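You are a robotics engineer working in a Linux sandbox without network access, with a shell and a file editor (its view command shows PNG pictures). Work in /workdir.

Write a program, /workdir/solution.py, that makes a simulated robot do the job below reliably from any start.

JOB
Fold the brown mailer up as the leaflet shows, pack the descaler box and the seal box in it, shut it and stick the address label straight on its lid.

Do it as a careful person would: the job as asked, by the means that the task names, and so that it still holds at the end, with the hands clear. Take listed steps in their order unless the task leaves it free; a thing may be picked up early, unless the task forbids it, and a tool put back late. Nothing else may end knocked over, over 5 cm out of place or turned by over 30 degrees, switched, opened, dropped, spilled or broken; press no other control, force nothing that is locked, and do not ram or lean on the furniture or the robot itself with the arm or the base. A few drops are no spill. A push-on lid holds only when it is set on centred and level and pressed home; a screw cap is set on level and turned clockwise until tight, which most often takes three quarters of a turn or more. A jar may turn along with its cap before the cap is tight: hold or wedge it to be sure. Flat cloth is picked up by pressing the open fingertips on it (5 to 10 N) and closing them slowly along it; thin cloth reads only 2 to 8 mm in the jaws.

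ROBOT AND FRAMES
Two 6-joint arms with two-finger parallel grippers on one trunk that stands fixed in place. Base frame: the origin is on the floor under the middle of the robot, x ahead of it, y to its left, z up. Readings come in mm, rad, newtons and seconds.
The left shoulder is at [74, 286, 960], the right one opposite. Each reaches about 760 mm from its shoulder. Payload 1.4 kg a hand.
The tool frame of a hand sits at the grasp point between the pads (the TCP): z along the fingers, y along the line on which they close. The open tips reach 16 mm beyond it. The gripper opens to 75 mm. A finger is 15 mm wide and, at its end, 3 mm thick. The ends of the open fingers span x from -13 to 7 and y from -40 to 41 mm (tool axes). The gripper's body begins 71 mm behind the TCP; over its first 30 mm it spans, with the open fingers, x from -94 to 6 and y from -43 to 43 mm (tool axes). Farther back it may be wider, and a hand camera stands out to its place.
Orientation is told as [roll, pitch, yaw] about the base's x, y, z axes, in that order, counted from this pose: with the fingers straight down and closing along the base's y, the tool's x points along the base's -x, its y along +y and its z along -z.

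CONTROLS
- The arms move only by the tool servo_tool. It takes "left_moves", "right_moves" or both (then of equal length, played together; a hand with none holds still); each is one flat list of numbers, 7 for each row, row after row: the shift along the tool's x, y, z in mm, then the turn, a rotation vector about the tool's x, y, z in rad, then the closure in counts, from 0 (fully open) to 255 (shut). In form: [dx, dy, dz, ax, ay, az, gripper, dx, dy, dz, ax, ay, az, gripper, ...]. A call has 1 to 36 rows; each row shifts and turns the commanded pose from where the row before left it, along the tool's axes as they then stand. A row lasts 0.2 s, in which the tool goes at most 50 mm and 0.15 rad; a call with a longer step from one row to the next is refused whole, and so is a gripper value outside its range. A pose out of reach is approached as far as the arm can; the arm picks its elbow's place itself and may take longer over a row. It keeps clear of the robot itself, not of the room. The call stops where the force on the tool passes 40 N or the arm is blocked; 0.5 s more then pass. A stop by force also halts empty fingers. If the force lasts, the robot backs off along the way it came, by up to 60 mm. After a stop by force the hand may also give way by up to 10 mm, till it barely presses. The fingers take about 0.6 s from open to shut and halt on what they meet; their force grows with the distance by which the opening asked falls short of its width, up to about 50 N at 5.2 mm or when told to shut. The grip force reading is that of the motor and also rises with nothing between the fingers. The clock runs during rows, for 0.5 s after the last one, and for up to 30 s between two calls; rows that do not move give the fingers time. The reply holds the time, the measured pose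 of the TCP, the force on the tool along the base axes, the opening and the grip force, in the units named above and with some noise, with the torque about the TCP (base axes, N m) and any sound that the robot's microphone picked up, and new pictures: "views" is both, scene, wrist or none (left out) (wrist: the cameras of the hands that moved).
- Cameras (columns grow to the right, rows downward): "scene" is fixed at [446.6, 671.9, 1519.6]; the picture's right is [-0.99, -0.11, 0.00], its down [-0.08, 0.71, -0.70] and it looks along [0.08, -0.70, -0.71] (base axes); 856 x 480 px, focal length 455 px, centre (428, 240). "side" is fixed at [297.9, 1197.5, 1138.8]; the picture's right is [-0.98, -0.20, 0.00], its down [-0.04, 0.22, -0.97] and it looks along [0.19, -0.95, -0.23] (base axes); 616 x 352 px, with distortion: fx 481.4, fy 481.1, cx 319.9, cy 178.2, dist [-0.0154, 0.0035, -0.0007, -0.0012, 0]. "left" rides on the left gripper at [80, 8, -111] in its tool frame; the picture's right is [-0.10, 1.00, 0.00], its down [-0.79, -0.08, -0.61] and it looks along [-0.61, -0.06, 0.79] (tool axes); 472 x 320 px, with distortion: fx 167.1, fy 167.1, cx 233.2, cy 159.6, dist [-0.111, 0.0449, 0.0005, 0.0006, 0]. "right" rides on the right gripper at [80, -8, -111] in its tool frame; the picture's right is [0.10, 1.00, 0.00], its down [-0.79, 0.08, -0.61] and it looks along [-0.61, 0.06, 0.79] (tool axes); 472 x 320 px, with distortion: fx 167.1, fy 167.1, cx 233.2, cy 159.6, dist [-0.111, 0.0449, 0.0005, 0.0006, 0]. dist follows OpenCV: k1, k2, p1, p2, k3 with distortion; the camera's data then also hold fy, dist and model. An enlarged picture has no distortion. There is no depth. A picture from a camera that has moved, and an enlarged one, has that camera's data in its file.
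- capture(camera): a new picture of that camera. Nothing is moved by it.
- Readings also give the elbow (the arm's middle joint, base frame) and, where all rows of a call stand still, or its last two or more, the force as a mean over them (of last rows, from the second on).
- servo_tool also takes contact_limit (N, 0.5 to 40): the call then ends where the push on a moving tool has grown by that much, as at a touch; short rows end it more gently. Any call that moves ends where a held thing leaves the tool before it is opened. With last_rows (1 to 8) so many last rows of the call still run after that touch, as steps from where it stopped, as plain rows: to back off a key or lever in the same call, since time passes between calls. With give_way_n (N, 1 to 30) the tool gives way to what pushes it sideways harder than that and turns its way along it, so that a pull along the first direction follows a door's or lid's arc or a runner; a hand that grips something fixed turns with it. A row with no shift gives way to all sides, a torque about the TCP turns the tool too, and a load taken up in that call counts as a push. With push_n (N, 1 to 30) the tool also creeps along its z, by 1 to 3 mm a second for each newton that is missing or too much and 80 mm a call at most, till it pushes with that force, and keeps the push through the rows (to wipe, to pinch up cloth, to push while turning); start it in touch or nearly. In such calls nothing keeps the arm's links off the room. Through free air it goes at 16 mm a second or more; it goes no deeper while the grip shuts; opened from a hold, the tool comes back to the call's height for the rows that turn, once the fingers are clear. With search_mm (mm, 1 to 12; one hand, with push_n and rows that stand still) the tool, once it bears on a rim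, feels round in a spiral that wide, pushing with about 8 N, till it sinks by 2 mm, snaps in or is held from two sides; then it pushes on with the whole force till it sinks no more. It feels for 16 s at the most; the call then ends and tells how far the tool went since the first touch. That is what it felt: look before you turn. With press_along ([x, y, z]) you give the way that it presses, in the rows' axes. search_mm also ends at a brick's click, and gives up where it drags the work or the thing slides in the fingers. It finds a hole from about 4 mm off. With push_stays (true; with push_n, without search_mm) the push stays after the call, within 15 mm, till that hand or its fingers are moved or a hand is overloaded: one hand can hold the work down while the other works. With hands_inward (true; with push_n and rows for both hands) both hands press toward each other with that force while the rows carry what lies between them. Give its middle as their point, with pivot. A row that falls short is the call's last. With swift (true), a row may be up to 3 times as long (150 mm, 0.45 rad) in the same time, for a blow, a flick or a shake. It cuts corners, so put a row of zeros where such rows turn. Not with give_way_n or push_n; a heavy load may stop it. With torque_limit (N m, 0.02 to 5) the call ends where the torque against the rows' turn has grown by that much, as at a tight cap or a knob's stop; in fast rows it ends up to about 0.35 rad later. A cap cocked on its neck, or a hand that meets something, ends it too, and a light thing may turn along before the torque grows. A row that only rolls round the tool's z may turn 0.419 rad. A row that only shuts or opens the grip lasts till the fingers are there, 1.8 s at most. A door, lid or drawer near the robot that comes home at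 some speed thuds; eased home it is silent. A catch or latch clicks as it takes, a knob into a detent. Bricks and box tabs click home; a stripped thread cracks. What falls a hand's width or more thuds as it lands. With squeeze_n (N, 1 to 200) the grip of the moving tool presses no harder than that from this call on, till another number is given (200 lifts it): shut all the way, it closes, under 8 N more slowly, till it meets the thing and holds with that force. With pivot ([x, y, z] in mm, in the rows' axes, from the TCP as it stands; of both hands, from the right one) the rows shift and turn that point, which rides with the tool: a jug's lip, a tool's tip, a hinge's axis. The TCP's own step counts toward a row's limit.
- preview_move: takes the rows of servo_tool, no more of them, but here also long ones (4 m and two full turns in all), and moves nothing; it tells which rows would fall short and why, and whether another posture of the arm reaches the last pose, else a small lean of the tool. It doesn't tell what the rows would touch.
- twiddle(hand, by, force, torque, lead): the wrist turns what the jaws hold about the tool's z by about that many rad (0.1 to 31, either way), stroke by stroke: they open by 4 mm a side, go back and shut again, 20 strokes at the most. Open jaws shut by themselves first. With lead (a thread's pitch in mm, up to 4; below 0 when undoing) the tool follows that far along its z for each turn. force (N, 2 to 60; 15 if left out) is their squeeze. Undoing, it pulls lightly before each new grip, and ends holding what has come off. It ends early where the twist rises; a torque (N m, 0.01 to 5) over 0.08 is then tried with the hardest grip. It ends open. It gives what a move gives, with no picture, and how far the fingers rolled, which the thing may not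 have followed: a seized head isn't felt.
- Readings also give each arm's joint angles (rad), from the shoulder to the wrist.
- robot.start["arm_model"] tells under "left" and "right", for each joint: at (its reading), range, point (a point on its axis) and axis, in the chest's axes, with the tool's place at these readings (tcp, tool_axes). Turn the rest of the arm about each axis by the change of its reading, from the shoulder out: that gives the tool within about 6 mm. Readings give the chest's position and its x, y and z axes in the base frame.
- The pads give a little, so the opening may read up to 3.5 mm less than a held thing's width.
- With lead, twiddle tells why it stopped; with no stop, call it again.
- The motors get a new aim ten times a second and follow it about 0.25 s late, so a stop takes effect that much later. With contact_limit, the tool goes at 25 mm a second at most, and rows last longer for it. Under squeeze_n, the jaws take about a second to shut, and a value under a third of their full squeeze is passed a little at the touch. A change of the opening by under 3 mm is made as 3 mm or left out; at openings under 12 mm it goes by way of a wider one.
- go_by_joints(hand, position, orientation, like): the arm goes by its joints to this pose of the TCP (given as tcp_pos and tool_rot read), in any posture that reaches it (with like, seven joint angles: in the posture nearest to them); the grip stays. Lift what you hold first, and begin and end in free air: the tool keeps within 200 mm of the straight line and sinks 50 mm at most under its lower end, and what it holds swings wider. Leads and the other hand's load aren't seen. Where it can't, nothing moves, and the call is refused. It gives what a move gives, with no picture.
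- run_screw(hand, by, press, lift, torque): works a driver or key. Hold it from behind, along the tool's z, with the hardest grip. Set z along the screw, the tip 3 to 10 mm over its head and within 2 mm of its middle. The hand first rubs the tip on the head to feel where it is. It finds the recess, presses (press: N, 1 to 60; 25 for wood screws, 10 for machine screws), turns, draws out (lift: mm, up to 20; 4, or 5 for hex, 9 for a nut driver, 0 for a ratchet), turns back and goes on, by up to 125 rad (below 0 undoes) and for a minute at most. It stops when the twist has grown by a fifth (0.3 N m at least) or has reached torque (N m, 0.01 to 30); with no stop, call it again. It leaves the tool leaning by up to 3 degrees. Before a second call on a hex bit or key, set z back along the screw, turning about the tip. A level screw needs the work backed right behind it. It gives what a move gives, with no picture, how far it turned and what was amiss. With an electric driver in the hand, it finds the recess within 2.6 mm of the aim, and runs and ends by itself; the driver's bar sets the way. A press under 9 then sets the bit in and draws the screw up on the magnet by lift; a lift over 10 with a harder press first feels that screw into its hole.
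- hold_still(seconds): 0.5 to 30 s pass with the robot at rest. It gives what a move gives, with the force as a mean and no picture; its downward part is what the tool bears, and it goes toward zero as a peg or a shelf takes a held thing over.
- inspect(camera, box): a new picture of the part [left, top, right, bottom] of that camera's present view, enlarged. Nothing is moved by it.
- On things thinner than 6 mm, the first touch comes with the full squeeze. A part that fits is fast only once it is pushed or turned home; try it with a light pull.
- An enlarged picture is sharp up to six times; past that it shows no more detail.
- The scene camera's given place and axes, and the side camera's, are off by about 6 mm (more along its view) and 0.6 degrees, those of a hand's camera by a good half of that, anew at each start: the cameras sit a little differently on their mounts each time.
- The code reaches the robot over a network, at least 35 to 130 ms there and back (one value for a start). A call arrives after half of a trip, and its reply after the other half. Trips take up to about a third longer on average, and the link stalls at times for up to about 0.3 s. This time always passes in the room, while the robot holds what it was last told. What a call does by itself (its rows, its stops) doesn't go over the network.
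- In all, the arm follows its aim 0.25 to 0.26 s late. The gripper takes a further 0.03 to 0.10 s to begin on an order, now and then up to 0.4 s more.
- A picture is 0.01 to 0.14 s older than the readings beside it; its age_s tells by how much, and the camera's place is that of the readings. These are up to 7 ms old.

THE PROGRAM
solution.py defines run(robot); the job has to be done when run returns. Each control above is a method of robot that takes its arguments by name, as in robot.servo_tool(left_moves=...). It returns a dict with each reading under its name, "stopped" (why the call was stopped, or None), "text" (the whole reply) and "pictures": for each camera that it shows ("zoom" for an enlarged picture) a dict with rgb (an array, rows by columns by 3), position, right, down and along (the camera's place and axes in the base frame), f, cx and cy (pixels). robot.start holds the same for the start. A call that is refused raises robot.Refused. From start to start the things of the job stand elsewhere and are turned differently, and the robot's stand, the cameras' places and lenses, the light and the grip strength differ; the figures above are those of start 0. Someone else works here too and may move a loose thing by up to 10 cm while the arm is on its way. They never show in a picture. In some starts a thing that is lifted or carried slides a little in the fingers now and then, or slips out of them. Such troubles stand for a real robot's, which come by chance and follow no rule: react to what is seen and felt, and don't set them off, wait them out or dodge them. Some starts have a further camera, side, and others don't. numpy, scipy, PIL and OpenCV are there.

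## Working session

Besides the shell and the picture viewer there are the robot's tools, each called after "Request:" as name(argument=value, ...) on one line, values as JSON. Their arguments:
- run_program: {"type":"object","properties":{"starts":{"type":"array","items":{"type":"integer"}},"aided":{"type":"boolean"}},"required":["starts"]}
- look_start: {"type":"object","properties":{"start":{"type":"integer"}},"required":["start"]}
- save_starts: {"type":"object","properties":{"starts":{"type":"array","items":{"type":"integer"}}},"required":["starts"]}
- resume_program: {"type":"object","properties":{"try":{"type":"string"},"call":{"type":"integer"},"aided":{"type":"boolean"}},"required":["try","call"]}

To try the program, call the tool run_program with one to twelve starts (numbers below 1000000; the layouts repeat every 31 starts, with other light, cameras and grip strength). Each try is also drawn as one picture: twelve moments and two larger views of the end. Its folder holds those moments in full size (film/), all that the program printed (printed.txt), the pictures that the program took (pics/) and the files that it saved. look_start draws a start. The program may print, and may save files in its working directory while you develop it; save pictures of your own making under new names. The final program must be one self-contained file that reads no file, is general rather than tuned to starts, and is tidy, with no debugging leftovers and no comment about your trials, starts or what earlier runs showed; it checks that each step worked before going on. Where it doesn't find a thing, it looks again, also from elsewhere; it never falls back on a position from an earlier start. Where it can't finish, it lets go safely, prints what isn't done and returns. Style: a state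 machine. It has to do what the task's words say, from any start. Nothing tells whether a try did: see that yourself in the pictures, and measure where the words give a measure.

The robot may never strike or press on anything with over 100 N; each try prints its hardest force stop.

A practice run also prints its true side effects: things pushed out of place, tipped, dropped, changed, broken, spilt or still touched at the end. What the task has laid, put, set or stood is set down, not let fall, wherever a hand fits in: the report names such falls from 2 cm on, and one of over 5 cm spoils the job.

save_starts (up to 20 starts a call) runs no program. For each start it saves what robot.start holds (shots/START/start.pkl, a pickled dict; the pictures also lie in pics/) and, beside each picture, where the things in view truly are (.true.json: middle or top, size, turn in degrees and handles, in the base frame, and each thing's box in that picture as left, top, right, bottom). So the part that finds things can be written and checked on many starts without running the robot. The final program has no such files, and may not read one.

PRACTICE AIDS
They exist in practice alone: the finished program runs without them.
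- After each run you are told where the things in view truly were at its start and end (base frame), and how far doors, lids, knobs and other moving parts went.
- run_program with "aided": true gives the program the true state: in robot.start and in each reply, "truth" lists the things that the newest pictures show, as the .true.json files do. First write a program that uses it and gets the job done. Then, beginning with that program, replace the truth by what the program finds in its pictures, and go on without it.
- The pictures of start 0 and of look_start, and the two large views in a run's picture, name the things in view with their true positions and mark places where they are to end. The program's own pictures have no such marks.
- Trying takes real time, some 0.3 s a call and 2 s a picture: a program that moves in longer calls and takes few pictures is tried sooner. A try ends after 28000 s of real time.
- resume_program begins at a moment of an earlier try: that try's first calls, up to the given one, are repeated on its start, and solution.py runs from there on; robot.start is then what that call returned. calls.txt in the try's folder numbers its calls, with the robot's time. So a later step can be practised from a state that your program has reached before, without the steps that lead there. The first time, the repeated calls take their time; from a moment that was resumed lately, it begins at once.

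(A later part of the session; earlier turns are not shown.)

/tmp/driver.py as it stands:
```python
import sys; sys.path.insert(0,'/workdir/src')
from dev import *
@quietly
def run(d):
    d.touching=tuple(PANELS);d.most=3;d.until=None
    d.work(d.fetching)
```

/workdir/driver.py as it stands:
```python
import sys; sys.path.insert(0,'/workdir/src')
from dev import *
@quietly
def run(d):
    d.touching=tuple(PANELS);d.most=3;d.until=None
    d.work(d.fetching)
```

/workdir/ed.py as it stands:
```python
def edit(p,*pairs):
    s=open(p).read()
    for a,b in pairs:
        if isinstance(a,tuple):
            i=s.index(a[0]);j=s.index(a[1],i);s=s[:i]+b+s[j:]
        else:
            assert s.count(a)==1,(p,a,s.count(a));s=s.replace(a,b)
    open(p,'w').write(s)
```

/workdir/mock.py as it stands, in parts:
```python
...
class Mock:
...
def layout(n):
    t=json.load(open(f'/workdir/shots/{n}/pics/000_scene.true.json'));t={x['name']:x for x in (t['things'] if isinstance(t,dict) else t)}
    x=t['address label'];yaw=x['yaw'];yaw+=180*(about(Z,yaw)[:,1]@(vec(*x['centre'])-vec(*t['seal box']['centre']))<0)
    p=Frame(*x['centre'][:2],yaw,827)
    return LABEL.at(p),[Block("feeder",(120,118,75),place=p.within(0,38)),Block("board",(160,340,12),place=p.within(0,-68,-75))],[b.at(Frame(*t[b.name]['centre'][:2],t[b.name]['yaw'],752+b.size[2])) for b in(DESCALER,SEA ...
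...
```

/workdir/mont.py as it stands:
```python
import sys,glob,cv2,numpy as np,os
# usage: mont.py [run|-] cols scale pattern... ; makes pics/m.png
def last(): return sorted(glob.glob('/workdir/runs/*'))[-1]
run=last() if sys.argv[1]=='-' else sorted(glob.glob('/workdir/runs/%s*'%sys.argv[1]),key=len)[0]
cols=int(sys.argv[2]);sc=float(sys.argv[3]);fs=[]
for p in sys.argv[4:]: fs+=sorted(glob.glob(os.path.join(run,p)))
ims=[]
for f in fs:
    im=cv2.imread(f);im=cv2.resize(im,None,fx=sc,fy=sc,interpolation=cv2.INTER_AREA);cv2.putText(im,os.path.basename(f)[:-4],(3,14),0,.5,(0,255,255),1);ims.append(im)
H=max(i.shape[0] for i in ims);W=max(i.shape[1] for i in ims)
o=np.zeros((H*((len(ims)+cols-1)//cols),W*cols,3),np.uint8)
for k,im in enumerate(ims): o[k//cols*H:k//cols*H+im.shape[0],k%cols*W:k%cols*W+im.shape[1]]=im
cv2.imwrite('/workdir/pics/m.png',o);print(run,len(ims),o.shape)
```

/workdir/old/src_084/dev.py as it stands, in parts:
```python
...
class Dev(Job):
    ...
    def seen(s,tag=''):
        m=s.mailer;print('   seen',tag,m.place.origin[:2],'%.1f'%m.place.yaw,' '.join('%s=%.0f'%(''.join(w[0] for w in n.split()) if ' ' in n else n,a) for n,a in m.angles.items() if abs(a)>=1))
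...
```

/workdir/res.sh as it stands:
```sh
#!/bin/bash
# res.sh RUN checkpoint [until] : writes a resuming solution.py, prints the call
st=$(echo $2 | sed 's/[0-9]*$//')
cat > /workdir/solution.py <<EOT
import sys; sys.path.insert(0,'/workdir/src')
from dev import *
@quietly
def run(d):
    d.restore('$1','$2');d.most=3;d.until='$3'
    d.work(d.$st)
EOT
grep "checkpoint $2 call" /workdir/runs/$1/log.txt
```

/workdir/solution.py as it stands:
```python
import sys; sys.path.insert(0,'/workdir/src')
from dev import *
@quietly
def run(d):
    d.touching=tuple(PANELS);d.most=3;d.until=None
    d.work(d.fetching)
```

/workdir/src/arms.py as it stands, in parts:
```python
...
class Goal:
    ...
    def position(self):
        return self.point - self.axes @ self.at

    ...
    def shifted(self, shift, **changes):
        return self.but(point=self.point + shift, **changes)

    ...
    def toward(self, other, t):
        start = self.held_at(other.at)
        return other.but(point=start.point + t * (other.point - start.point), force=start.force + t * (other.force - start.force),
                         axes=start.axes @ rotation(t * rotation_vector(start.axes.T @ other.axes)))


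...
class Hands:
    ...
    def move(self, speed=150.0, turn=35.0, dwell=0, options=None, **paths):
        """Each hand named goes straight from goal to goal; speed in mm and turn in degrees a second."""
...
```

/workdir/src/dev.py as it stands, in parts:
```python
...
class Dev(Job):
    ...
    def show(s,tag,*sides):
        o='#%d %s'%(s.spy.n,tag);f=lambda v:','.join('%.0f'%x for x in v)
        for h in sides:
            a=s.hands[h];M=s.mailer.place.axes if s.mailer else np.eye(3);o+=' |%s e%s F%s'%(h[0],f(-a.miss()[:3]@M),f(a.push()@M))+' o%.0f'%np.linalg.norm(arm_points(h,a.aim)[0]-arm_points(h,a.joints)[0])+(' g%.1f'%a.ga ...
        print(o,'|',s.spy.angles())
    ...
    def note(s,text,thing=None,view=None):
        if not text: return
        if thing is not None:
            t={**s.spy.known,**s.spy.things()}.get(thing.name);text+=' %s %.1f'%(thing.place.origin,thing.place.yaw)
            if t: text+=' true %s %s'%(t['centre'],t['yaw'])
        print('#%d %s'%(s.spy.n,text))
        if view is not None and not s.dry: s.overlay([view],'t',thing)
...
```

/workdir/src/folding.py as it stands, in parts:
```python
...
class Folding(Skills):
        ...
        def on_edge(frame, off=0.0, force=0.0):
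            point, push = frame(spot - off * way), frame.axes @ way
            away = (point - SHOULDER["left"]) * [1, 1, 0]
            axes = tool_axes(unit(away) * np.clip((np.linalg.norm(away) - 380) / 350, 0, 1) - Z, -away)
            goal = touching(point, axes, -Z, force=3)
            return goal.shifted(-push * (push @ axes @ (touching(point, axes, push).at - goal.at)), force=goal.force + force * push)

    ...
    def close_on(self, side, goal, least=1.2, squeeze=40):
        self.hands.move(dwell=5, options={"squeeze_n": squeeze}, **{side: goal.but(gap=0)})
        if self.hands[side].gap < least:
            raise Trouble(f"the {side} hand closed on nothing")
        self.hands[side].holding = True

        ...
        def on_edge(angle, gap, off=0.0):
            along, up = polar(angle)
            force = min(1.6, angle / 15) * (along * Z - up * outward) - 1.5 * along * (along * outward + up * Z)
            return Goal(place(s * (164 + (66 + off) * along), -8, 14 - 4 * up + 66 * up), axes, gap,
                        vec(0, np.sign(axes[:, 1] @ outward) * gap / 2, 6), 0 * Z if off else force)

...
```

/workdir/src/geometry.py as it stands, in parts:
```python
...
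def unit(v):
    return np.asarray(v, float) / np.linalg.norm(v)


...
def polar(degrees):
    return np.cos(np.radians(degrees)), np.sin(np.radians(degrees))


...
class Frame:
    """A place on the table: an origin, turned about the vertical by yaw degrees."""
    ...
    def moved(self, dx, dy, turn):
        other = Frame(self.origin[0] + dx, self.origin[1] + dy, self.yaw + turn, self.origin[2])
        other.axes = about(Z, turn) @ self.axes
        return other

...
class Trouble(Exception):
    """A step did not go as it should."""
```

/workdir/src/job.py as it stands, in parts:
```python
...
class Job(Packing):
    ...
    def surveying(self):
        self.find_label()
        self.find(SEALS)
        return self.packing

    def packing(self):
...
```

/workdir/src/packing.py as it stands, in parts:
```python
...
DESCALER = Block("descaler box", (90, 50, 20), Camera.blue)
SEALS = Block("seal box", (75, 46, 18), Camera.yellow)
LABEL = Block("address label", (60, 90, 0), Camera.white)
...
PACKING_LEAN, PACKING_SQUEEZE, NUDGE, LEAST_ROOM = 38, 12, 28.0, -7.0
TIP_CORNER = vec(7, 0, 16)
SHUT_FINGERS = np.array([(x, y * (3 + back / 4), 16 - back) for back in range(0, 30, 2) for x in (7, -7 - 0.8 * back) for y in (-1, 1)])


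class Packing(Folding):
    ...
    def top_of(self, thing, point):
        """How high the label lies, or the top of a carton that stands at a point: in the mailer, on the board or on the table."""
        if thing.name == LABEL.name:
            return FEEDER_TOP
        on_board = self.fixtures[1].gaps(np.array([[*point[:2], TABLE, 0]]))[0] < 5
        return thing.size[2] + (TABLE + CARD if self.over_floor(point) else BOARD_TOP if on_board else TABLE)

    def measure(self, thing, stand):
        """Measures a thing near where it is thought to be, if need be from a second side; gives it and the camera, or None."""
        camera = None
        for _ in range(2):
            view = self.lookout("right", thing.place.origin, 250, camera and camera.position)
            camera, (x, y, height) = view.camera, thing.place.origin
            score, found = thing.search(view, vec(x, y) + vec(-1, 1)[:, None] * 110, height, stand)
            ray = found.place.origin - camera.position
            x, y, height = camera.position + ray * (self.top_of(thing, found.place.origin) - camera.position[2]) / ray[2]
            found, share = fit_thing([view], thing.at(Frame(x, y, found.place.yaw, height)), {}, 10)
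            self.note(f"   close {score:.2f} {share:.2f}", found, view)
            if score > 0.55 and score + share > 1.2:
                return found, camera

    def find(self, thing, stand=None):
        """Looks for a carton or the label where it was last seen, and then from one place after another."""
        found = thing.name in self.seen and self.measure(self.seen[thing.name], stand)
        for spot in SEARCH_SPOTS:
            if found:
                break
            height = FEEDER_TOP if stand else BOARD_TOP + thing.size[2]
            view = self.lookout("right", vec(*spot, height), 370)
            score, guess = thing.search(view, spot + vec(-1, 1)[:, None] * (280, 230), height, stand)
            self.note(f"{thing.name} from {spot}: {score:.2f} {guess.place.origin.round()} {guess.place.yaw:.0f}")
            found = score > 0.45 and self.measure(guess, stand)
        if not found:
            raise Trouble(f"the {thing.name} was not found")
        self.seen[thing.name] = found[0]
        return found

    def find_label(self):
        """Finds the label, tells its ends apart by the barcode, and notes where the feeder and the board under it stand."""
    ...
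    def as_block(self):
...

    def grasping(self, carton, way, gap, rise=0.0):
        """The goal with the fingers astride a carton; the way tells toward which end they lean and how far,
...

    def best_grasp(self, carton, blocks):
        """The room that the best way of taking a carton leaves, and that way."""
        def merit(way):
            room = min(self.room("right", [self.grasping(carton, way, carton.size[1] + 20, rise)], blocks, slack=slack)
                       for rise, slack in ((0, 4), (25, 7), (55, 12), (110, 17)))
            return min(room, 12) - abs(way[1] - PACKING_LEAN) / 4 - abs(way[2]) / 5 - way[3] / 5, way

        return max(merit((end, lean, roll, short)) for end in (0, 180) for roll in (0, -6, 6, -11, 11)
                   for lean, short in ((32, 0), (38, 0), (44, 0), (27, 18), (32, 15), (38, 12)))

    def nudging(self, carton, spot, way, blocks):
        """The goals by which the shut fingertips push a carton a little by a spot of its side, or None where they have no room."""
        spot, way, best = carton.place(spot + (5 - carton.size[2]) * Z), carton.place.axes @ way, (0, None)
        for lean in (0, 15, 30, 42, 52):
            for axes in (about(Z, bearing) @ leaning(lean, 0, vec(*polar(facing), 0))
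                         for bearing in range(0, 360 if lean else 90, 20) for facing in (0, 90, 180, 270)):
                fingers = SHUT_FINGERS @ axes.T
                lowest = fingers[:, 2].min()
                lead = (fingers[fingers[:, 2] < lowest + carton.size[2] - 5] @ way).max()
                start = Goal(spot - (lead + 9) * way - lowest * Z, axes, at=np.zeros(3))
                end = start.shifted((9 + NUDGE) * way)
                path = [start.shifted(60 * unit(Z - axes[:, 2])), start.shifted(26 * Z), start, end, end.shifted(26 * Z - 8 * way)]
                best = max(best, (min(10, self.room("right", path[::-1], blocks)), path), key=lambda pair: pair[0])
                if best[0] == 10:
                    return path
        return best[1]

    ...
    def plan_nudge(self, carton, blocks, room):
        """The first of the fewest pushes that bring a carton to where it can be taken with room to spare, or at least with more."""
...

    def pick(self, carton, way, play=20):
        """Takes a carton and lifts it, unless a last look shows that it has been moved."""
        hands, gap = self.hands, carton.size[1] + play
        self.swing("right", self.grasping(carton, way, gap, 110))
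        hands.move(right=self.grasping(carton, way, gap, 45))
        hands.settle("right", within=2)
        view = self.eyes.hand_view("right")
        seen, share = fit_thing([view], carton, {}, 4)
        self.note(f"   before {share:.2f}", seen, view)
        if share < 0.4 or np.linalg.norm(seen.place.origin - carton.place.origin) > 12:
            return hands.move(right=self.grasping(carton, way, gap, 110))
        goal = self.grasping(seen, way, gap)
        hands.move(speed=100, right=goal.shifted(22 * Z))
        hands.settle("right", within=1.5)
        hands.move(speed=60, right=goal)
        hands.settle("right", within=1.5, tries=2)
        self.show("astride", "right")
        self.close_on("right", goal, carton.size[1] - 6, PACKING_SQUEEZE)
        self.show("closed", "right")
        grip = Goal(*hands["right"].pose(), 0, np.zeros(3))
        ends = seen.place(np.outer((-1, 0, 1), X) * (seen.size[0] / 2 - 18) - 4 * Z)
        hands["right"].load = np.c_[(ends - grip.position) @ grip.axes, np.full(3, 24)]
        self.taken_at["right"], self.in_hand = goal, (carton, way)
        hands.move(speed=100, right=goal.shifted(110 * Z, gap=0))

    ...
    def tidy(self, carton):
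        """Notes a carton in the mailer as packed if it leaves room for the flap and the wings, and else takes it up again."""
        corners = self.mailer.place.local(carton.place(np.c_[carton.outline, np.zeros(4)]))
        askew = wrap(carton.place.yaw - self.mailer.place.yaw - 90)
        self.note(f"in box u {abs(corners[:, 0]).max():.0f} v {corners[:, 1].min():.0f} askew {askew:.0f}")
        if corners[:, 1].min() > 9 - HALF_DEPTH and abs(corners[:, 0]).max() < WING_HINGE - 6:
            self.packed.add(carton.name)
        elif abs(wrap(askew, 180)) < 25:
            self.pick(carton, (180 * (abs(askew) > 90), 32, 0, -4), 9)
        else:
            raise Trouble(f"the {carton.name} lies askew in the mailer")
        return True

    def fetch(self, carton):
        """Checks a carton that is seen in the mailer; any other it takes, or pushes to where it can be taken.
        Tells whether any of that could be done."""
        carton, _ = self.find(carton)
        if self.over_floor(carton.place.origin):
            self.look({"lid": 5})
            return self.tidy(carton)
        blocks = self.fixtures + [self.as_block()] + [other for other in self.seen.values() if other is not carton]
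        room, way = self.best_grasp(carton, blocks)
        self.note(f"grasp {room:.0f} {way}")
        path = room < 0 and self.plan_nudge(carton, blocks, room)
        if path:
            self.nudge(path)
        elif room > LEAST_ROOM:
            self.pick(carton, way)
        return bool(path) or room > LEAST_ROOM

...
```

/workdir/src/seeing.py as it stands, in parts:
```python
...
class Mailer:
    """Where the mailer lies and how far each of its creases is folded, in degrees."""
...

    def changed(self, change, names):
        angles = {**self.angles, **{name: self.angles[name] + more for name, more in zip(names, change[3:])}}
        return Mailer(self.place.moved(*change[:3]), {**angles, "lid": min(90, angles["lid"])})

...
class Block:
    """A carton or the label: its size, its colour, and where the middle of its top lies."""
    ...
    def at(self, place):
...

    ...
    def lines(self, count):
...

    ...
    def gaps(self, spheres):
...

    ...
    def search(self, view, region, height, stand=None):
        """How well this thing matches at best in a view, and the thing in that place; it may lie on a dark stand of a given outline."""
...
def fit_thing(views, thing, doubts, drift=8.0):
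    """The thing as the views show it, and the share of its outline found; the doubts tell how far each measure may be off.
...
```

```bash
cd /workdir && cat > /tmp/e.py <<'E'
from ed import edit
edit('src/seeing.py',
('''    def changed(self, change, names):
        return self.at(self.place.moved(*change))
''','''    def on_edge(self):
        return Block(self.name, self.size[[0, 2, 1]], self.colour, self.place)

    def changed(self, change, names):
        return self.at(self.place.moved(*change))
'''))
edit('src/packing.py',
('''TIP_CORNER = vec(7, 0, 16)
SHUT_FINGERS = np.array([(x, y * (3 + back / 4), 16 - back) for back in range(0, 30, 2) for x in (7, -7 - 0.8 * back) for y in (-1, 1)])
''','''LEAST_PLAY, MOST_PLAY = 9.0, 20.0  # how much wider than a carton the fingers open
TIP_CORNER = vec(7, 0, 16)
SHUT_FINGERS = np.array([(x, y * (3 + back / 4), 16 - back) for back in range(0, 30, 2)
                         for x in np.linspace(7, -7 - 0.8 * back, 4) for y in (-1, 1)])


def finger_room(goal, blocks):
    """How far the backs of the fingers stay from the blocks that stand higher than their tips."""
    points = goal.position + (SHUT_FINGERS + np.sign(SHUT_FINGERS) * Y * goal.gap / 2) @ goal.axes.T
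    spheres = np.c_[points, np.zeros(len(points))]
    return min((block.gaps(spheres).min() for block in blocks if block.place.origin[2] > points[:, 2].min()), default=np.inf)
'''),
('''        """Measures a thing near where it is thought to be, if need be from a second side; gives it and the camera, or None."""
''','''        """Measures a thing near where it is thought to be, if need be from a second side; gives it and the camera, or None.
        A carton may have been tipped onto its long side."""
'''),
('''            score, found = thing.search(view, vec(x, y) + vec(-1, 1)[:, None] * 110, height, stand)
            ray = found.place.origin - camera.position
            x, y, height = camera.position + ray * (self.top_of(thing, found.place.origin) - camera.position[2]) / ray[2]
            found, share = fit_thing([view], thing.at(Frame(x, y, found.place.yaw, height)), {}, 10)
            self.note(f"   close {score:.2f} {share:.2f}", found, view)
''','''            score, guess = thing.search(view, vec(x, y) + vec(-1, 1)[:, None] * 110, height, stand)
            found, share = self.lay_over(guess, view)
            if share < 0.7 and not stand:
                tipped, more = self.lay_over(guess.on_edge(), view)
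                self.note(f"   on edge {more:.2f} against {share:.2f}", tipped)
                if more > share + 0.15:
                    found, share = tipped, more
            self.note(f"   close {score:.2f} {share:.2f}", found, view)
'''),
('''    def measure(self, thing, stand):
''','''    def lay_over(self, guess, view):
        """Fits a thing to a view, along the line of sight to a first guess; gives it and the share of its outline found."""
        eye, point = view.camera.position, guess.place.origin
        x, y, height = eye + (point - eye) * (self.top_of(guess, point) - eye[2]) / (point[2] - eye[2])
        return fit_thing([view], guess.at(Frame(x, y, guess.place.yaw, height)), {}, 10)

    def measure(self, thing, stand):
'''),
('''self.measure(self.seen[thing.name], stand)''','''self.measure(thing.at(self.seen[thing.name].place), stand)'''),
('''    def best_grasp(self, carton, blocks):
        """The room that the best way of taking a carton leaves, and that way."""
        def merit(way):
            room = min(self.room("right", [self.grasping(carton, way, carton.size[1] + 20, rise)], blocks, slack=slack)
                       for rise, slack in ((0, 4), (25, 7), (55, 12), (110, 17)))
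            return min(room, 12) - abs(way[1] - PACKING_LEAN) / 4 - abs(way[2]) / 5 - way[3] / 5, way
''','''    def play_beside(self, carton, way, blocks):
        """How much wider than a carton the fingers can open and still pass what stands beside it."""
        return 2 * (finger_room(self.grasping(carton, way, carton.size[1]), blocks) - 3)

    def best_grasp(self, carton, blocks):
        """The room that the best way of taking a carton leaves, and that way."""
        def merit(way):
            room = min(self.room("right", [self.grasping(carton, way, carton.size[1] + MOST_PLAY, rise)], blocks, slack=slack)
                       for rise, slack in ((0, 4), (25, 7), (55, 12), (110, 17)))
            room = min(room, self.play_beside(carton, way, blocks) - LEAST_PLAY, 12)
            return room - abs(way[1] - PACKING_LEAN) / 4 - abs(way[2]) / 5 - way[3] / 5, way
'''),
('''                path = [start.shifted(60 * unit(Z - axes[:, 2])), start.shifted(26 * Z), start, end, end.shifted(26 * Z - 8 * way)]
''','''                if min(finger_room(goal, blocks) for goal in (start, start.toward(end, 0.5), end)) < 3:
                    continue
                path = [start.shifted(60 * unit(Z - axes[:, 2])), start.shifted(26 * Z), start, end, end.shifted(26 * Z - 8 * way)]
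'''),
('''    def pick(self, carton, way, play=20):''','''    def pick(self, carton, way, play):'''),
('''        self.show("astride", "right")
        self.close_on("right", goal, carton.size[1] - 6, PACKING_SQUEEZE)
''','''        self.show("astride", "right")
        if hands["right"].point(TIP_CORNER)[2] - goal.point[2] > 7:
            hands.move(speed=100, right=goal.shifted(45 * Z))
            raise Trouble(f"the fingers did not get down beside the {carton.name}")
        self.close_on("right", goal, carton.size[1] - 6, PACKING_SQUEEZE)
'''),
('''32, 0, -4), 9)''','''32, 0, -4), LEAST_PLAY)'''),
('''        blocks = self.fixtures + [self.as_block()] + [other for other in self.seen.values() if other is not carton]
''','''        others = [self.find(other)[0] for other in (DESCALER, SEALS) if other.name not in (carton.name, *self.packed)]
        blocks = [*self.fixtures, self.as_block(), self.seen[LABEL.name], *others]
'''),
('''            self.pick(carton, way)
''','''            self.pick(carton, way, np.clip(self.play_beside(carton, way, blocks), LEAST_PLAY, MOST_PLAY))
'''))
edit('src/job.py',('''        self.find_label()
        self.find(SEALS)
''','''        self.find_label()
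'''))
E
PYTHONPATH=. python3 /tmp/e.py; sed -n 70,120p mock.py; grep -n "def close_on" -A16 src/folding.py
```

```text
        label,_,cs=layout(n);x=s.seen.get(thing.name) or {b.name:b for b in[label]+cs}[thing.name]
        s.lookout('right',x.place.origin,250);s.seen[thing.name]=x
        return x,None
    def find_label(s):
        find(s,LABEL);s.fixtures=layout(n)[1]
    Dev.find=find;Dev.find_label=find_label;Eyes.hand_view=Eyes.scene_view=lambda *a:None
    Dev.label_is_on_feeder=lambda s:False
    def lol(s): p=s.label_spot(s.label_plan[2]);s.lookout('left',p.origin,230);return p
    Dev.label_on_lid=lol
    import packing;packing.fit_thing=lambda views,thing,*a:(thing,1)
    close=Dev.close_on
    Dev.close_on=lambda s,side,goal,least=1.2,squeeze=40:close(s,side,goal,-9,squeeze)
    Dev.find_blank=fb
    def cal(s):
        for h in SIGN:
            G=s.calibration_goals(h,11)
            for g in G: s.swing(h,g)
            s.park(h)
        s.calibrated=True
    Dev.calibrate=cal;Dev.crush=lambda *a,**k:None
    os.makedirs('/tmp/mock',exist_ok=True);os.chdir('/tmp/mock')
    if not os.environ.get('V'): sys.stdout=open('out.txt','w')
    try: runpy.run_path('/workdir/solution.py')['run'](Mock(n))
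    finally:
        sys.stdout.flush();print('mock done',[l for l in open('out.txt') if 'TROUBLE' in l],file=sys.stderr)
234:    def close_on(self, side, goal, least=1.2, squeeze=40):
235-        self.hands.move(dwell=5, options={"squeeze_n": squeeze}, **{side: goal.but(gap=0)})
236-        if self.hands[side].gap < least:
237-            raise Trouble(f"the {side} hand closed on nothing")
238-        self.hands[side].holding = True
239-
240-    def take_over(self, side, grip, way, least, spot):
241-        """A hand comes down along a wall and closes on it; the hand that held the mailer till then lets go."""
242-        self.swing(side, grip.shifted(1.6 * way))
243-        self.hands.move(speed=100, **{side: grip.shifted(way)})
244-        self.hands.settle(side, within=1.5)
245-        self.hands.move(speed=80, **{side: grip})
246-        self.hands.settle(side, within=1.5)
247-        self.close_on(side, grip, least)
248-        self.release()
249-        self.note_hold(side, spot)
250-
```

```bash
cd /workdir && cat > /tmp/plan.py <<'E'
import sys,time; sys.path.insert(0,'/workdir');sys.path.insert(0,'/workdir/src')
from mock import *
import packing
seed=int(sys.argv[1]);N=int(sys.argv[2]);dice=np.random.default_rng(seed)
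job=Dev(Mock(0));job.dry=True;job.mailer=Mailer(Frame(430,172,-55));job.note=lambda *a,**k:None
THERE={}
nudges,nudging=job.nudges,job.nudging
class P(list): pass
def nudges2(c,b):
    for there,spot,way in nudges(c,b): THERE[id(spot)]=(there,spot);yield there,spot,way
def nudging2(c,spot,way,b):
    p=nudging(c,spot,way,b)
    if p: p=P(p);p.there=THERE[id(spot)][0]
    return p
job.nudges,job.nudging=nudges2,nudging2
def rim(c): return np.c_[np.vstack(c.lines(12)[4:8])+4*Z,np.zeros(48)]
done=0
while done<N:
    n=dice.integers(31);label,fix,cs=layout(n);job.fixtures=fix;k=dice.integers(2)
    d=dice.uniform(28,80);a=dice.uniform(0,360);c=cs[k];c=c.at(c.place.moved(d*polar(a)[0],d*polar(a)[1],dice.uniform(-4,4)))
    g=min(cs[1-k].gaps(rim(c)).min(),c.gaps(rim(cs[1-k])).min())
    if g<5 or fix[0].gaps(rim(c)).min()<5 or job.top_of(c,c.place.origin)!=c.place.origin[2]: continue
    if len(sys.argv)>3 and g>20: continue
    cs[k]=c;done+=1;log=[];left=list(cs);t=time.time()
    for _ in range(12):
        if not left: break
        for i,c in enumerate(left):
            blocks=[*fix,job.as_block(),label,*[o for o in left if o is not c]]
            room,way=job.best_grasp(c,blocks);path=room<0 and job.plan_nudge(c,blocks,room)
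            if path: left[i]=path.there;log.append('n%s%.0f'%(c.name[0],room));break
            if room>LEAST_ROOM: log.append('PICK%s%.0f/%.0f'%(c.name[0],room,min(99,job.play_beside(c,way,blocks))));left.pop(i);break
            log.append('x%s%.0f'%(c.name[0],room))
        else: break
    print(n,cs[k].name[0],cs[k].place.origin[:2].round(),'gap %.0f'%g,' '.join(log),'FAIL' if left else '','%.0fs'%(time.time()-t),flush=True)
E
(timeout 500 python3 /tmp/plan.py 1 25 close > /tmp/p1.txt 2>&1 &) ; timeout 500 python3 /tmp/plan.py 2 30 > /tmp/p2.txt 2>&1; sleep 5; cat /tmp/p1.txt; echo; cat /tmp/p2.txt
```

```text
19 s [ 550. -205.] gap 20 PICKd8/17 PICKs12/87  1s
1 d [ 395. -179.] gap 8 PICKd11/20 ns-6 PICKs12/99  5s
2 s [ 441. -209.] gap 7 nd-9 PICKd12/42 PICKs12/99  4s
18 d [ 521. -355.] gap 6 PICKd12/39 ns-5 PICKs12/99  7s
13 d [ 442. -402.] gap 16 PICKd12/25 ns-6 PICKs12/99  5s
9 s [ 508. -164.] gap 9 PICKd5/16 PICKs12/99  1s
24 s [ 454. -223.] gap 12 nd-1 PICKd12/29 PICKs12/99  5s
28 d [566. -78.] gap 9 nd-12 PICKd12/44 ns-5 PICKs12/99  10s
1 s [ 513. -123.] gap 15 PICKd12/26 PICKs12/99  1s
28 d [535. -74.] gap 9 PICKd6/18 ns-5 PICKs12/99  5s
8 d [615. -79.] gap 6 nd-12 PICKd5/17 ns-5 PICKs10/94  8s
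7 d [ 583. -197.] gap 20 PICKd12/26 ns-5 PICKs12/93  7s
28 d [543. -66.] gap 17 PICKd10/21 ns-5 PICKs12/99  6s
13 d [ 335. -378.] gap 7 nd-12 nd-10 PICKd12/28 ns-6 PICKs12/99  14s
11 s [ 372. -217.] gap 13 nd-3 PICKd12/34 PICKs12/99  2s
24 s [ 453. -234.] gap 10 nd-7 PICKd12/37 PICKs12/99  5s
17 d [ 389. -205.] gap 19 PICKd12/22 ns-6 PICKs12/99  5s
26 d [ 327. -243.] gap 7 nd-15 nd-10 PICKd11/20 ns-6 ns-5 PICKs12/99  35s
24 s [ 437. -313.] gap 13 PICKd1/30 PICKs12/99  1s
16 d [ 468. -271.] gap 7 nd-15 PICKd12/40 ns-6 PICKs12/99  12s
25 s [ 469. -221.] gap 14 nd-3 PICKd12/45 PICKs12/96  4s

25 d [ 557. -224.] gap 60 PICKd12/96 ns-5 PICKs12/99  7s
10 s [569. -30.] gap 68 PICKd12/99 ns-11 ns-13 PICKs8/99  18s
17 d [ 322. -173.] gap 87 PICKd12/99 ns-6 PICKs12/99  5s
23 d [ 515. -396.] gap 26 PICKd12/44 ns-6 PICKs12/99  5s
28 s [526. -98.] gap 6 nd-2 PICKd12/53 PICKs12/99  3s
30 d [ 316. -236.] gap 67 nd-9 PICKd12/99 ns-6 PICKs12/99  7s
21 d [ 663. -224.] gap 10 nd-8 PICKd12/39 ns-5 PICKs12/99  9s
15 s [ 370. -364.] gap 78 PICKd12/99 ns-18 ns-21 ns-18 ns-13 ns-7 PICKs12/99  127s
8 d [626. -84.] gap 7 nd-15 nd-4 PICKd12/24 ns-5 PICKs10/94  19s
8 s [557. -90.] gap 6 PICKd6/16 PICKs12/99  0s
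30 d [ 361. -273.] gap 71 PICKd12/99 ns-6 PICKs12/99  5s
25 s [ 414. -208.] gap 72 PICKd12/99 ns-12 PICKs6/58  3s
17 s [ 448. -200.] gap 29 PICKd12/33 PICKs8/74  1s
2 d [ 421. -253.] gap 27 PICKd12/31 ns-6 PICKs12/99  5s
2 d [ 425. -231.] gap 7 nd-15 PICKd12/31 ns-6 PICKs12/99  10s
15 d [ 398. -234.] gap 43 PICKd12/62 ns-6 PICKs12/92  4s
7 d [ 605. -218.] gap 26 PICKd10/32 ns-5 PICKs12/93  6s
24 s [ 440. -234.] gap 23 PICKd12/27 PICKs5/85  1s
23 d [ 538. -454.] gap 74 PICKd12/99 ns-6 PICKs12/99  4s
2 d [ 434. -270.] gap 33 PICKd12/43 ns-6 PICKs12/99  5s
7 s [ 584. -284.] gap 13 nd-6 PICKd1/11 PICKs12/99  13s
29 d [ 557. -211.] gap 15 PICKd3/14 ns-6 PICKs12/99  6s
1 s [ 502. -198.] gap 67 PICKd12/99 ns-15 ns-6 PICKs4/42  21s
```

```bash
cd /workdir && cp driver.py solution.py && python3 mock.py 7 2>&1 | tail -3; ./res.sh 122_start132 packing2 placing_for_wings
```

```text
MOCK packing pick 184 {'right reach': ((0.04), '[15. 68. 30. 67. 48. 69.]')}
MOCK packing pick 206 {'right reach': ((0.04), '[15. 66. 30. 69. 48. 69.]')}
mock done []
checkpoint packing2 call 520
```

Request:
resume_program(try="122_start132", call=520, aided=true)

```text
start 132: the program ran to its end; ended at 1048 s after 132 calls; force stops 0; side effects: none; picture: runs/123_start132/film.png
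truly, at the start (base frame, mm): brown mailer middle [446.0, 314.0, 741.0], turned -100.0 degrees; descaler box middle [635.0, -55.0, 762.0], turned 163.0 degrees; brown mailer inside top [450.0, 313.0, 743.0], turned -100.0 degrees; seal box middle [611.0, -137.0, 761.0], turned 163.0 degrees; address label middle [583.0, -231.0, 827.0], turned 163.0 degrees; brown mailer right front ear middle [334.0, 210.0, 741.0], turned to -0.0 degrees (shut 90.0, open 0.0); brown mailer right wall top middle [417.0, 152.0, 741.0], turned to 0.0 degrees (shut 90.0, open 0.0); brown mailer right outer wall middle [423.0, 186.0, 741.0], turned to 0.0 degrees (shut 90.0, open 0.0); brown mailer right inner wall middle [411.0, 118.0, 741.0], turned to 0.0 degrees (shut 90.0, open 0.0); brown mailer front wall middle [355.0, 330.0, 741.0], turned to 0.0 degrees (shut 90.0, open 0.0); brown mailer right back ear middle [514.0, 177.0, 741.0], turned to 0.0 degrees (shut 90.0, open 0.0); label feeder middle [572.0, -267.0, 789.0], turned 163.0 degrees; brown mailer back wall middle [538.0, 297.0, 741.0], turned to -0.0 degrees (shut 90.0, open 0.0); brown mailer left front ear middle [378.0, 451.0, 741.0], turned to -0.0 degrees (shut 90.0, open 0.0); brown mailer left outer wall middle [469.0, 442.0, 741.0], turned to 0.0 degrees (shut 90.0, open 0.0); brown mailer right lid wing middle [609.0, 172.0, 741.0], turned to 0.0 degrees (shut 90.0, open 0.0)
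truly, at the end (base frame, mm): brown mailer middle [432.0, 175.0, 741.0], turned -55.0 degrees; descaler box middle [423.0, 203.0, 753.0], turned -145.0 degrees; brown mailer inside top [435.0, 178.0, 743.0], turned -55.0 degrees; seal box middle [466.0, 157.0, 752.0], turned -144.0 degrees; address label middle [583.0, -231.0, 827.0], turned 163.0 degrees; brown mailer right wall top middle [486.0, 98.0, 805.0], turned to 82.4 degrees (shut 90.0, open 0.0); brown mailer front wall middle [381.0, 140.0, 773.0], turned to 89.3 degrees (shut 90.0, open 0.0); brown mailer lid middle [486.0, 214.0, 864.0], turned to -4.5 degrees (shut 90.0, open 0.0); brown mailer right front ear middle [458.0, 78.0, 772.0], turned to 89.5 degrees (shut 90.0, open 0.0); brown mailer right inner wall middle [484.0, 101.0, 774.0], turned to 96.9 degrees (shut 90.0, open 0.0); brown mailer right outer wall middle [488.0, 95.0, 773.0], turned to 89.6 degrees (shut 90.0, open 0.0); brown mailer right lid wing middle [550.0, 124.0, 865.0], turned to 0.0 degrees (shut 90.0, open 0.0); brown mailer right back ear middle [514.0, 117.0, 772.0], turned to 89.5 degrees (shut 90.0, open 0.0); brown mailer tuck flap middle [492.0, 218.0, 952.0], turned to 0.8 degrees (shut 90.0, open 0.0); brown mailer back wall middle [482.0, 211.0, 773.0], turned to 89.6 degrees (shut 90.0, open 0.0); brown mailer left wall top middle [377.0, 253.0, 805.0], turned to 80.2 degrees (shut 90.0, open 0.0)
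truly, parts that move: brown mailer right front ear turns from 90 (shut) to 0 (open) degrees: -0 at the start, -4.6 to 154.2 on the way, 89.5 at the end; brown mailer right wall top turns from 90 (shut) to 0 (open) degrees: 0 at the start, 0 to 99.3 on the way, 82.4 at the end; brown mailer right outer wall turns from 90 (shut) to 0 (open) degrees: 0 at the start, 0 to 90.4 on the way, 89.6 at the end; brown mailer right inner wall turns from 90 (shut) to 0 (open) degrees: 0 at the start, 0 to 111 on the way, 96.9 at the end; brown mailer front wall turns from 90 (shut) to 0 (open) degrees: 0 at the start, 0 to 137.5 on the way, 89.3 at the end; brown mailer right back ear turns from 90 (shut) to 0 (open) degrees: 0 at the start, -78.5 to 147.9 on the way, 89.5 at the end; brown mailer back wall turns from 90 (shut) to 0 (open) degrees: -0 at the start, -0 to 162.8 on the way, 89.6 at the end; brown mailer left front ear turns from 90 (shut) to 0 (open) degrees: -0 at the start, -4.6 to 147.6 on the way, 89.5 at the end
reached
placing_for_wings
```

```bash
cd /workdir && grep -v 'seen q\|checkpoint' runs/123_start132/log.txt | cut -c1-105 | head -60; ./res.sh 122_start132 packing4 placing_for_wings
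```

```text
#520 MARK packing t799 | 430,173,741 y-55 B=89 LID=-2 rbe=89 rfe=89 RI=96 RO=89 RT=82
#523    close 0.89 1.00 [610.2 -81.7 772. ] -19.7 true [612.0, -76.0, 762.0] 160.0
#526    close 0.87 0.78 [ 609.3 -136.6  770. ] -17.0 true [611.0, -137.0, 761.0] 163.0
#526 grasp -18 (0, 38, -6, 0)
#533 nudged |r e-1,1,2 F1,0,-1 o5 | 430,173,741 y-55 B=89 F=89 LID=-2 rbe=89 rfe=89 RI=96 RO=89 RT=82
#534 MARK packing t846 | 430,173,741 y-55 B=89 F=89 LID=-2 rbe=89 rfe=89 RI=96 RO=89 RT=82
#537    close 0.92 1.00 [634.4 -81.5 772. ] -9.2 true [637.0, -79.0, 762.0] 170.0
#540    close 0.86 0.81 [ 609.2 -136.9  770. ] -16.9 true [611.0, -137.0, 761.0] 163.0
#540 grasp -9 (0, 38, 0, 0)
#549 nudged |r e-2,2,-1 F1,0,-0 o4 | 430,173,741 y-55 B=89 F=89 LID=-2 rbe=89 rfe=89 RI=96 RO=89 RT=82
#550 MARK packing t880 | 430,173,741 y-55 B=89 F=89 LID=-2 rbe=89 rfe=89 RI=96 RO=89 RT=82
#553    close 0.91 1.00 [660.7 -84.4 772. ] -182.5 true [661.0, -79.0, 762.0] 177.0
#556    close 0.88 0.81 [ 609.7 -135.7  770. ] -16.3 true [611.0, -137.0, 761.0] 163.0
#556 grasp -4 (180, 38, 0, 0)
#563 nudged |r e3,8,12 F-1,0,-3 o40 | 430,173,741 y-55 B=89 F?89 LID=-2 rbe=89 rfe=89 RI=96 RO=89 RT=82
#564 MARK packing t911 | 430,173,741 y-55 B=89 F=89 LID=-2 rbe=89 rfe=89 RI=96 RO=89 RT=82
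#567    close 0.81 1.00 [662.8 -62.5 772. ] -168.5 true [663.0, -62.0, 762.0] -169.0
#570    close 0.87 0.93 [ 609.3 -139.2  770. ] -16.7 true [611.0, -137.0, 761.0] 163.0
#570 grasp 10 (180, 44, 0, 0)
#575    before 0.97 [664.9 -66.1 772. ] -168.7 true [663.0, -62.0, 762.0] -169.0
#583 astride |r e1,2,1 F-0,-0,-1 o7 | 430,173,741 y-55 B=89 F=89 LID=-2 rbe=89 rfe=89 RI=96 RO=89 RT=82
#584 closed |r e2,2,1 F-0,0,-1 o7 g49.3 | 430,173,741 y-55 B=89 F=89 LID=-2 rbe=89 rfe=89 RI=96 RO=89 RT=
#593 over |r e0,-1,-1 F0,-1,3 o15 g49.3 | 430,173,741 y-55 B=89 F=89 lbe=89 lfe=89 LI=99 LO=89 LT=80 LID=
#597 back |r e1,1,-0 F-0,-0,0 o5 g49.3 | 431,173,741 y-55 B=89 F=89 lbe=89 lfe=89 LI=99 LO=89 LT=80 LID=-
#598 down |r e2,-3,-1 F-0,2,-4 o23 g49.3 | 431,174,741 y-55 B=89 F=89 lbe=89 lfe=89 LI=99 LO=89 LT=80 LID
#600 MARK packing t963 | 431,174,741 y-55 B=89 F=89 lbe=89 lfe=89 LI=99 LO=89 LT=80 LID=-2 rbe?89 rfe=89 
#603    close 0.91 0.90 [418.4 201.6 763. ] -144.5 true [422.0, 203.0, 753.0] -145.0
#605 in box u 55 v -36 askew -179
#605 MARK packing t970 | 431,174,741 y-55 B=89 F=89 lbe=89 lfe=89 LI=99 LO=89 LT=80 LID=-2 rbe?89 rfe?89 
#608    close 0.87 1.00 [ 608.4 -137.3  770. ] -16.5 true [611.0, -137.0, 761.0] 163.0
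#608 grasp -3 (0, 38, 0, 0)
#619 nudged |r e-0,3,4 F-0,-1,-1 o12 | 431,174,741 y-55 B=89 F=89 lbe?89 lfe?89 LI?99 LO?89 LT?80 LID=-2 
#620 MARK packing t998 | 431,174,741 y-55 B=89 F=89 lbe?89 lfe?89 LI?99 LO?89 LT?80 LID=-2 rbe=89 rfe=89 
#623    close 0.87 1.00 [ 618.9 -120.8  770. ] -30.5 true [621.0, -117.0, 761.0] 150.0
#623 grasp 12 (0, 38, 0, 0)
#628    before 0.60 [ 621.9 -124.7  770. ] -30.9 true [621.0, -117.0, 761.0] 150.0
#634 astride |r e1,1,1 F0,0,-1 o8 | 431,174,741 y-55 B=89 F=89 lbe?89 lfe?89 LI?99 LO?89 LT?80 LID=-2 rbe
#635 closed |r e1,1,1 F-0,-0,-1 o8 g45.2 | 431,174,741 y-55 B=89 F=89 lbe?89 lfe?89 LI?99 LO?89 LT?80 LID
#640 over |r e-0,-1,0 F-0,-0,0 o1 g45.2 | 431,174,741 y-55 B=89 F=89 lbe?89 lfe?89 LI=99 LO?89 LT=80 LID=
#644 back |r e1,0,0 F-0,0,-0 o2 g45.2 | 431,174,741 y-55 B=89 F=89 lbe=89 lfe?89 LI=99 LO?89 LT?80 LID=-4
#645 down |r e2,-2,-0 F-0,1,-4 o25 g45.2 | 432,175,741 y-55 B=89 F=89 lbe=89 lfe?89 LI=99 LO=89 LT?80 LID
#647 MARK packing t1041 | 432,175,741 y-55 B=89 F=89 lbe?89 lfe=89 LI?99 LO?89 LT=80 LID=-4 rbe=89 rfe=89
#650    close 0.90 0.93 [461.2 157.8 761. ] -144.9 true [466.0, 157.0, 752.0] -144.0
#652 in box u 55 v -19 askew -180
#652 MARK packing t1048 | 432,175,741 y-55 B=89 F=89 lbe?89 lfe?89 LI?99 LO?89 LT=80 LID=-4 rbe=89 rfe=89
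#652 MARK placing_for_wings t1048 | 432,175,741 y-55 B=89 F=89 lbe?89 lfe?89 LI?99 LO?89 LT=80 LID=-4 rbe
checkpoint packing4 call 554
```

Request:
resume_program(try="122_start132", call=554, aided=true)

```text
start 132: the program ran to its end; ended at 897 s after 31 calls; force stops 0; side effects: none; picture: runs/124_start132/film.png
truly, at the start (base frame, mm): brown mailer middle [446.0, 314.0, 741.0], turned -100.0 degrees; descaler box middle [635.0, -55.0, 762.0], turned 163.0 degrees; brown mailer inside top [450.0, 313.0, 743.0], turned -100.0 degrees; seal box middle [611.0, -137.0, 761.0], turned 163.0 degrees; address label middle [583.0, -231.0, 827.0], turned 163.0 degrees; brown mailer right front ear middle [334.0, 210.0, 741.0], turned to -0.0 degrees (shut 90.0, open 0.0); brown mailer right wall top middle [417.0, 152.0, 741.0], turned to 0.0 degrees (shut 90.0, open 0.0); brown mailer right outer wall middle [423.0, 186.0, 741.0], turned to 0.0 degrees (shut 90.0, open 0.0); brown mailer right inner wall middle [411.0, 118.0, 741.0], turned to 0.0 degrees (shut 90.0, open 0.0); brown mailer front wall middle [355.0, 330.0, 741.0], turned to 0.0 degrees (shut 90.0, open 0.0); brown mailer right back ear middle [514.0, 177.0, 741.0], turned to 0.0 degrees (shut 90.0, open 0.0); label feeder middle [572.0, -267.0, 789.0], turned 163.0 degrees; brown mailer back wall middle [538.0, 297.0, 741.0], turned to -0.0 degrees (shut 90.0, open 0.0); brown mailer left front ear middle [378.0, 451.0, 741.0], turned to -0.0 degrees (shut 90.0, open 0.0); brown mailer left outer wall middle [469.0, 442.0, 741.0], turned to 0.0 degrees (shut 90.0, open 0.0); brown mailer right lid wing middle [609.0, 172.0, 741.0], turned to 0.0 degrees (shut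 90.0, open 0.0)
truly, at the end (base frame, mm): brown mailer middle [434.0, 176.0, 741.0], turned -54.0 degrees; descaler box middle [424.0, 206.0, 753.0], turned -143.0 degrees; brown mailer inside top [437.0, 178.0, 743.0], turned -54.0 degrees; seal box middle [467.0, 159.0, 766.0], turned -145.0 degrees; address label middle [583.0, -231.0, 827.0], turned 163.0 degrees; brown mailer right wall top middle [489.0, 99.0, 805.0], turned to 82.4 degrees (shut 90.0, open 0.0); brown mailer lid middle [488.0, 215.0, 864.0], turned to -4.5 degrees (shut 90.0, open 0.0); brown mailer tuck flap middle [494.0, 219.0, 952.0], turned to 0.8 degrees (shut 90.0, open 0.0); brown mailer right lid wing middle [552.0, 125.0, 865.0], turned to 0.0 degrees (shut 90.0, open 0.0); brown mailer front wall middle [383.0, 140.0, 773.0], turned to 89.3 degrees (shut 90.0, open 0.0); brown mailer right inner wall middle [487.0, 102.0, 774.0], turned to 96.9 degrees (shut 90.0, open 0.0); brown mailer right outer wall middle [491.0, 96.0, 773.0], turned to 89.6 degrees (shut 90.0, open 0.0); brown mailer left wall top middle [378.0, 254.0, 805.0], turned to 80.2 degrees (shut 90.0, open 0.0); brown mailer back wall middle [484.0, 212.0, 773.0], turned to 89.6 degrees (shut 90.0, open 0.0); brown mailer left front ear middle [350.0, 233.0, 772.0], turned to 89.5 degrees (shut 90.0, open 0.0); brown mailer left inner wall middle [380.0, 250.0, 775.0], turned to 99.0 degrees (shut 90.0, open 0.0)
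truly, parts that move: brown mailer right front ear turns from 90 (shut) to 0 (open) degrees: -0 at the start, -0 to 89.5 on the way, 89.5 at the end; brown mailer right wall top turns from 90 (shut) to 0 (open) degrees: 0 at the start, 0 to 82.4 on the way, 82.4 at the end; brown mailer right outer wall turns from 90 (shut) to 0 (open) degrees: 0 at the start, 0 to 89.6 on the way, 89.6 at the end; brown mailer right inner wall turns from 90 (shut) to 0 (open) degrees: 0 at the start, 0 to 96.9 on the way, 96.9 at the end; brown mailer front wall turns from 90 (shut) to 0 (open) degrees: 0 at the start, 0 to 89.3 on the way, 89.3 at the end; brown mailer right back ear turns from 90 (shut) to 0 (open) degrees: 0 at the start, 0 to 0 on the way, 0 at the end; brown mailer back wall turns from 90 (shut) to 0 (open) degrees: -0 at the start, -0 to 89.6 on the way, 89.6 at the end; brown mailer left front ear turns from 90 (shut) to 0 (open) degrees: -0 at the start, -0 to 89.5 on the way, 89.5 at the end
reached
placing_for_wings
```

```bash
cd /workdir && grep -v 'seen q\|checkpoint' runs/124_start132/log.txt | cut -c1-105 | head -30; ls runs/123_start132/ | grep ov_05 | head -30
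```

```text
#554 MARK packing t847 | 432,175,741 y-55 B=89 F=89 lfe=89 LI=99 LO=89 LT=80 LID=-2 rfe=89 RT=82
#557    on edge 1.00 against 0.58 [ 606.4 -132.3  798. ] -9.7 true [609.0, -130.0, 775.0] 171.0
#557    close 0.88 1.00 [ 606.4 -132.3  798. ] -9.7 true [609.0, -130.0, 775.0] 171.0
#557 grasp 12 (0, 38, 0, 0)
#562    before 0.98 [ 609.7 -134.1  798. ] -8.8 true [609.0, -130.0, 775.0] 171.0
#565 astride |r e-0,0,1 F0,1,-2 o4 | 432,175,741 y-55 B=89 F=89 LT=80 LID=-2 rfe?89 RI=96 RO?89 RT=82
#566 closed |r e0,2,1 F0,1,-1 o4 g17.4 | 432,175,741 y-55 B=89 F=89 LT=80 LID=-2 rfe?89 RI=96 RO?89 RT=82
#572 over |r e-0,0,-1 F-0,1,-0 o2 g17.4 | 432,175,741 y-55 B=89 F=89 LI=99 LO=89 LT=80 LID=-2 rfe?89 RI=9
#577 back |r e1,-0,-1 F-0,1,-0 o2 g17.4 | 433,175,741 y-55 B=89 F=89 LI=99 LO=89 LT=80 LID=-4 rfe?89 RI=9
#578 down |r e-1,-3,-1 F-0,1,-4 o26 g17.4 | 434,176,741 y-54 B=89 F=89 LI=99 LO=89 LT=80 LID=-4 rfe?89 RI
#580 MARK packing t888 | 434,176,741 y-54 B=89 F=89 LI=99 LO=89 LT=80 LID=-4 rfe?89 RI=96 RO=89 RT=82
#583    on edge 0.96 against 0.51 [462.9 159.  789. ] -145.0 true [467.0, 159.0, 766.0] -145.0
#583    close 0.69 0.96 [462.9 159.  789. ] -145.0 true [467.0, 159.0, 766.0] -145.0
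#585 in box u 40 v -19 askew 180
#585 MARK packing t895 | 434,176,741 y-54 B=89 F=89 lfe=89 LI=99 LO?89 LT=80 LID=-4 rfe?89 RI=96 RO=89 RT
#585 MARK placing_for_wings t895 | 434,176,741 y-54 B=89 F=89 lfe=89 LI=99 LO?89 LT=80 LID=-4 rfe?89 RI=9
ov_0523_t0.png
ov_0526_t0.png
ov_0537_t0.png
ov_0540_t0.png
ov_0553_t0.png
ov_0556_t0.png
ov_0567_t0.png
ov_0570_t0.png
ov_0575_t0.png
ov_0588_v0.png
ov_0588_v1.png
```

```bash
cd /workdir && python3 mont.py 123_start132 2 0.6 'ov_0523_t0.png' 'ov_0553_t0.png' 'ov_0567_t0.png' 'ov_0575_t0.png'
```

```text
/workdir/runs/123_start132 4 (768, 1132, 3)
```

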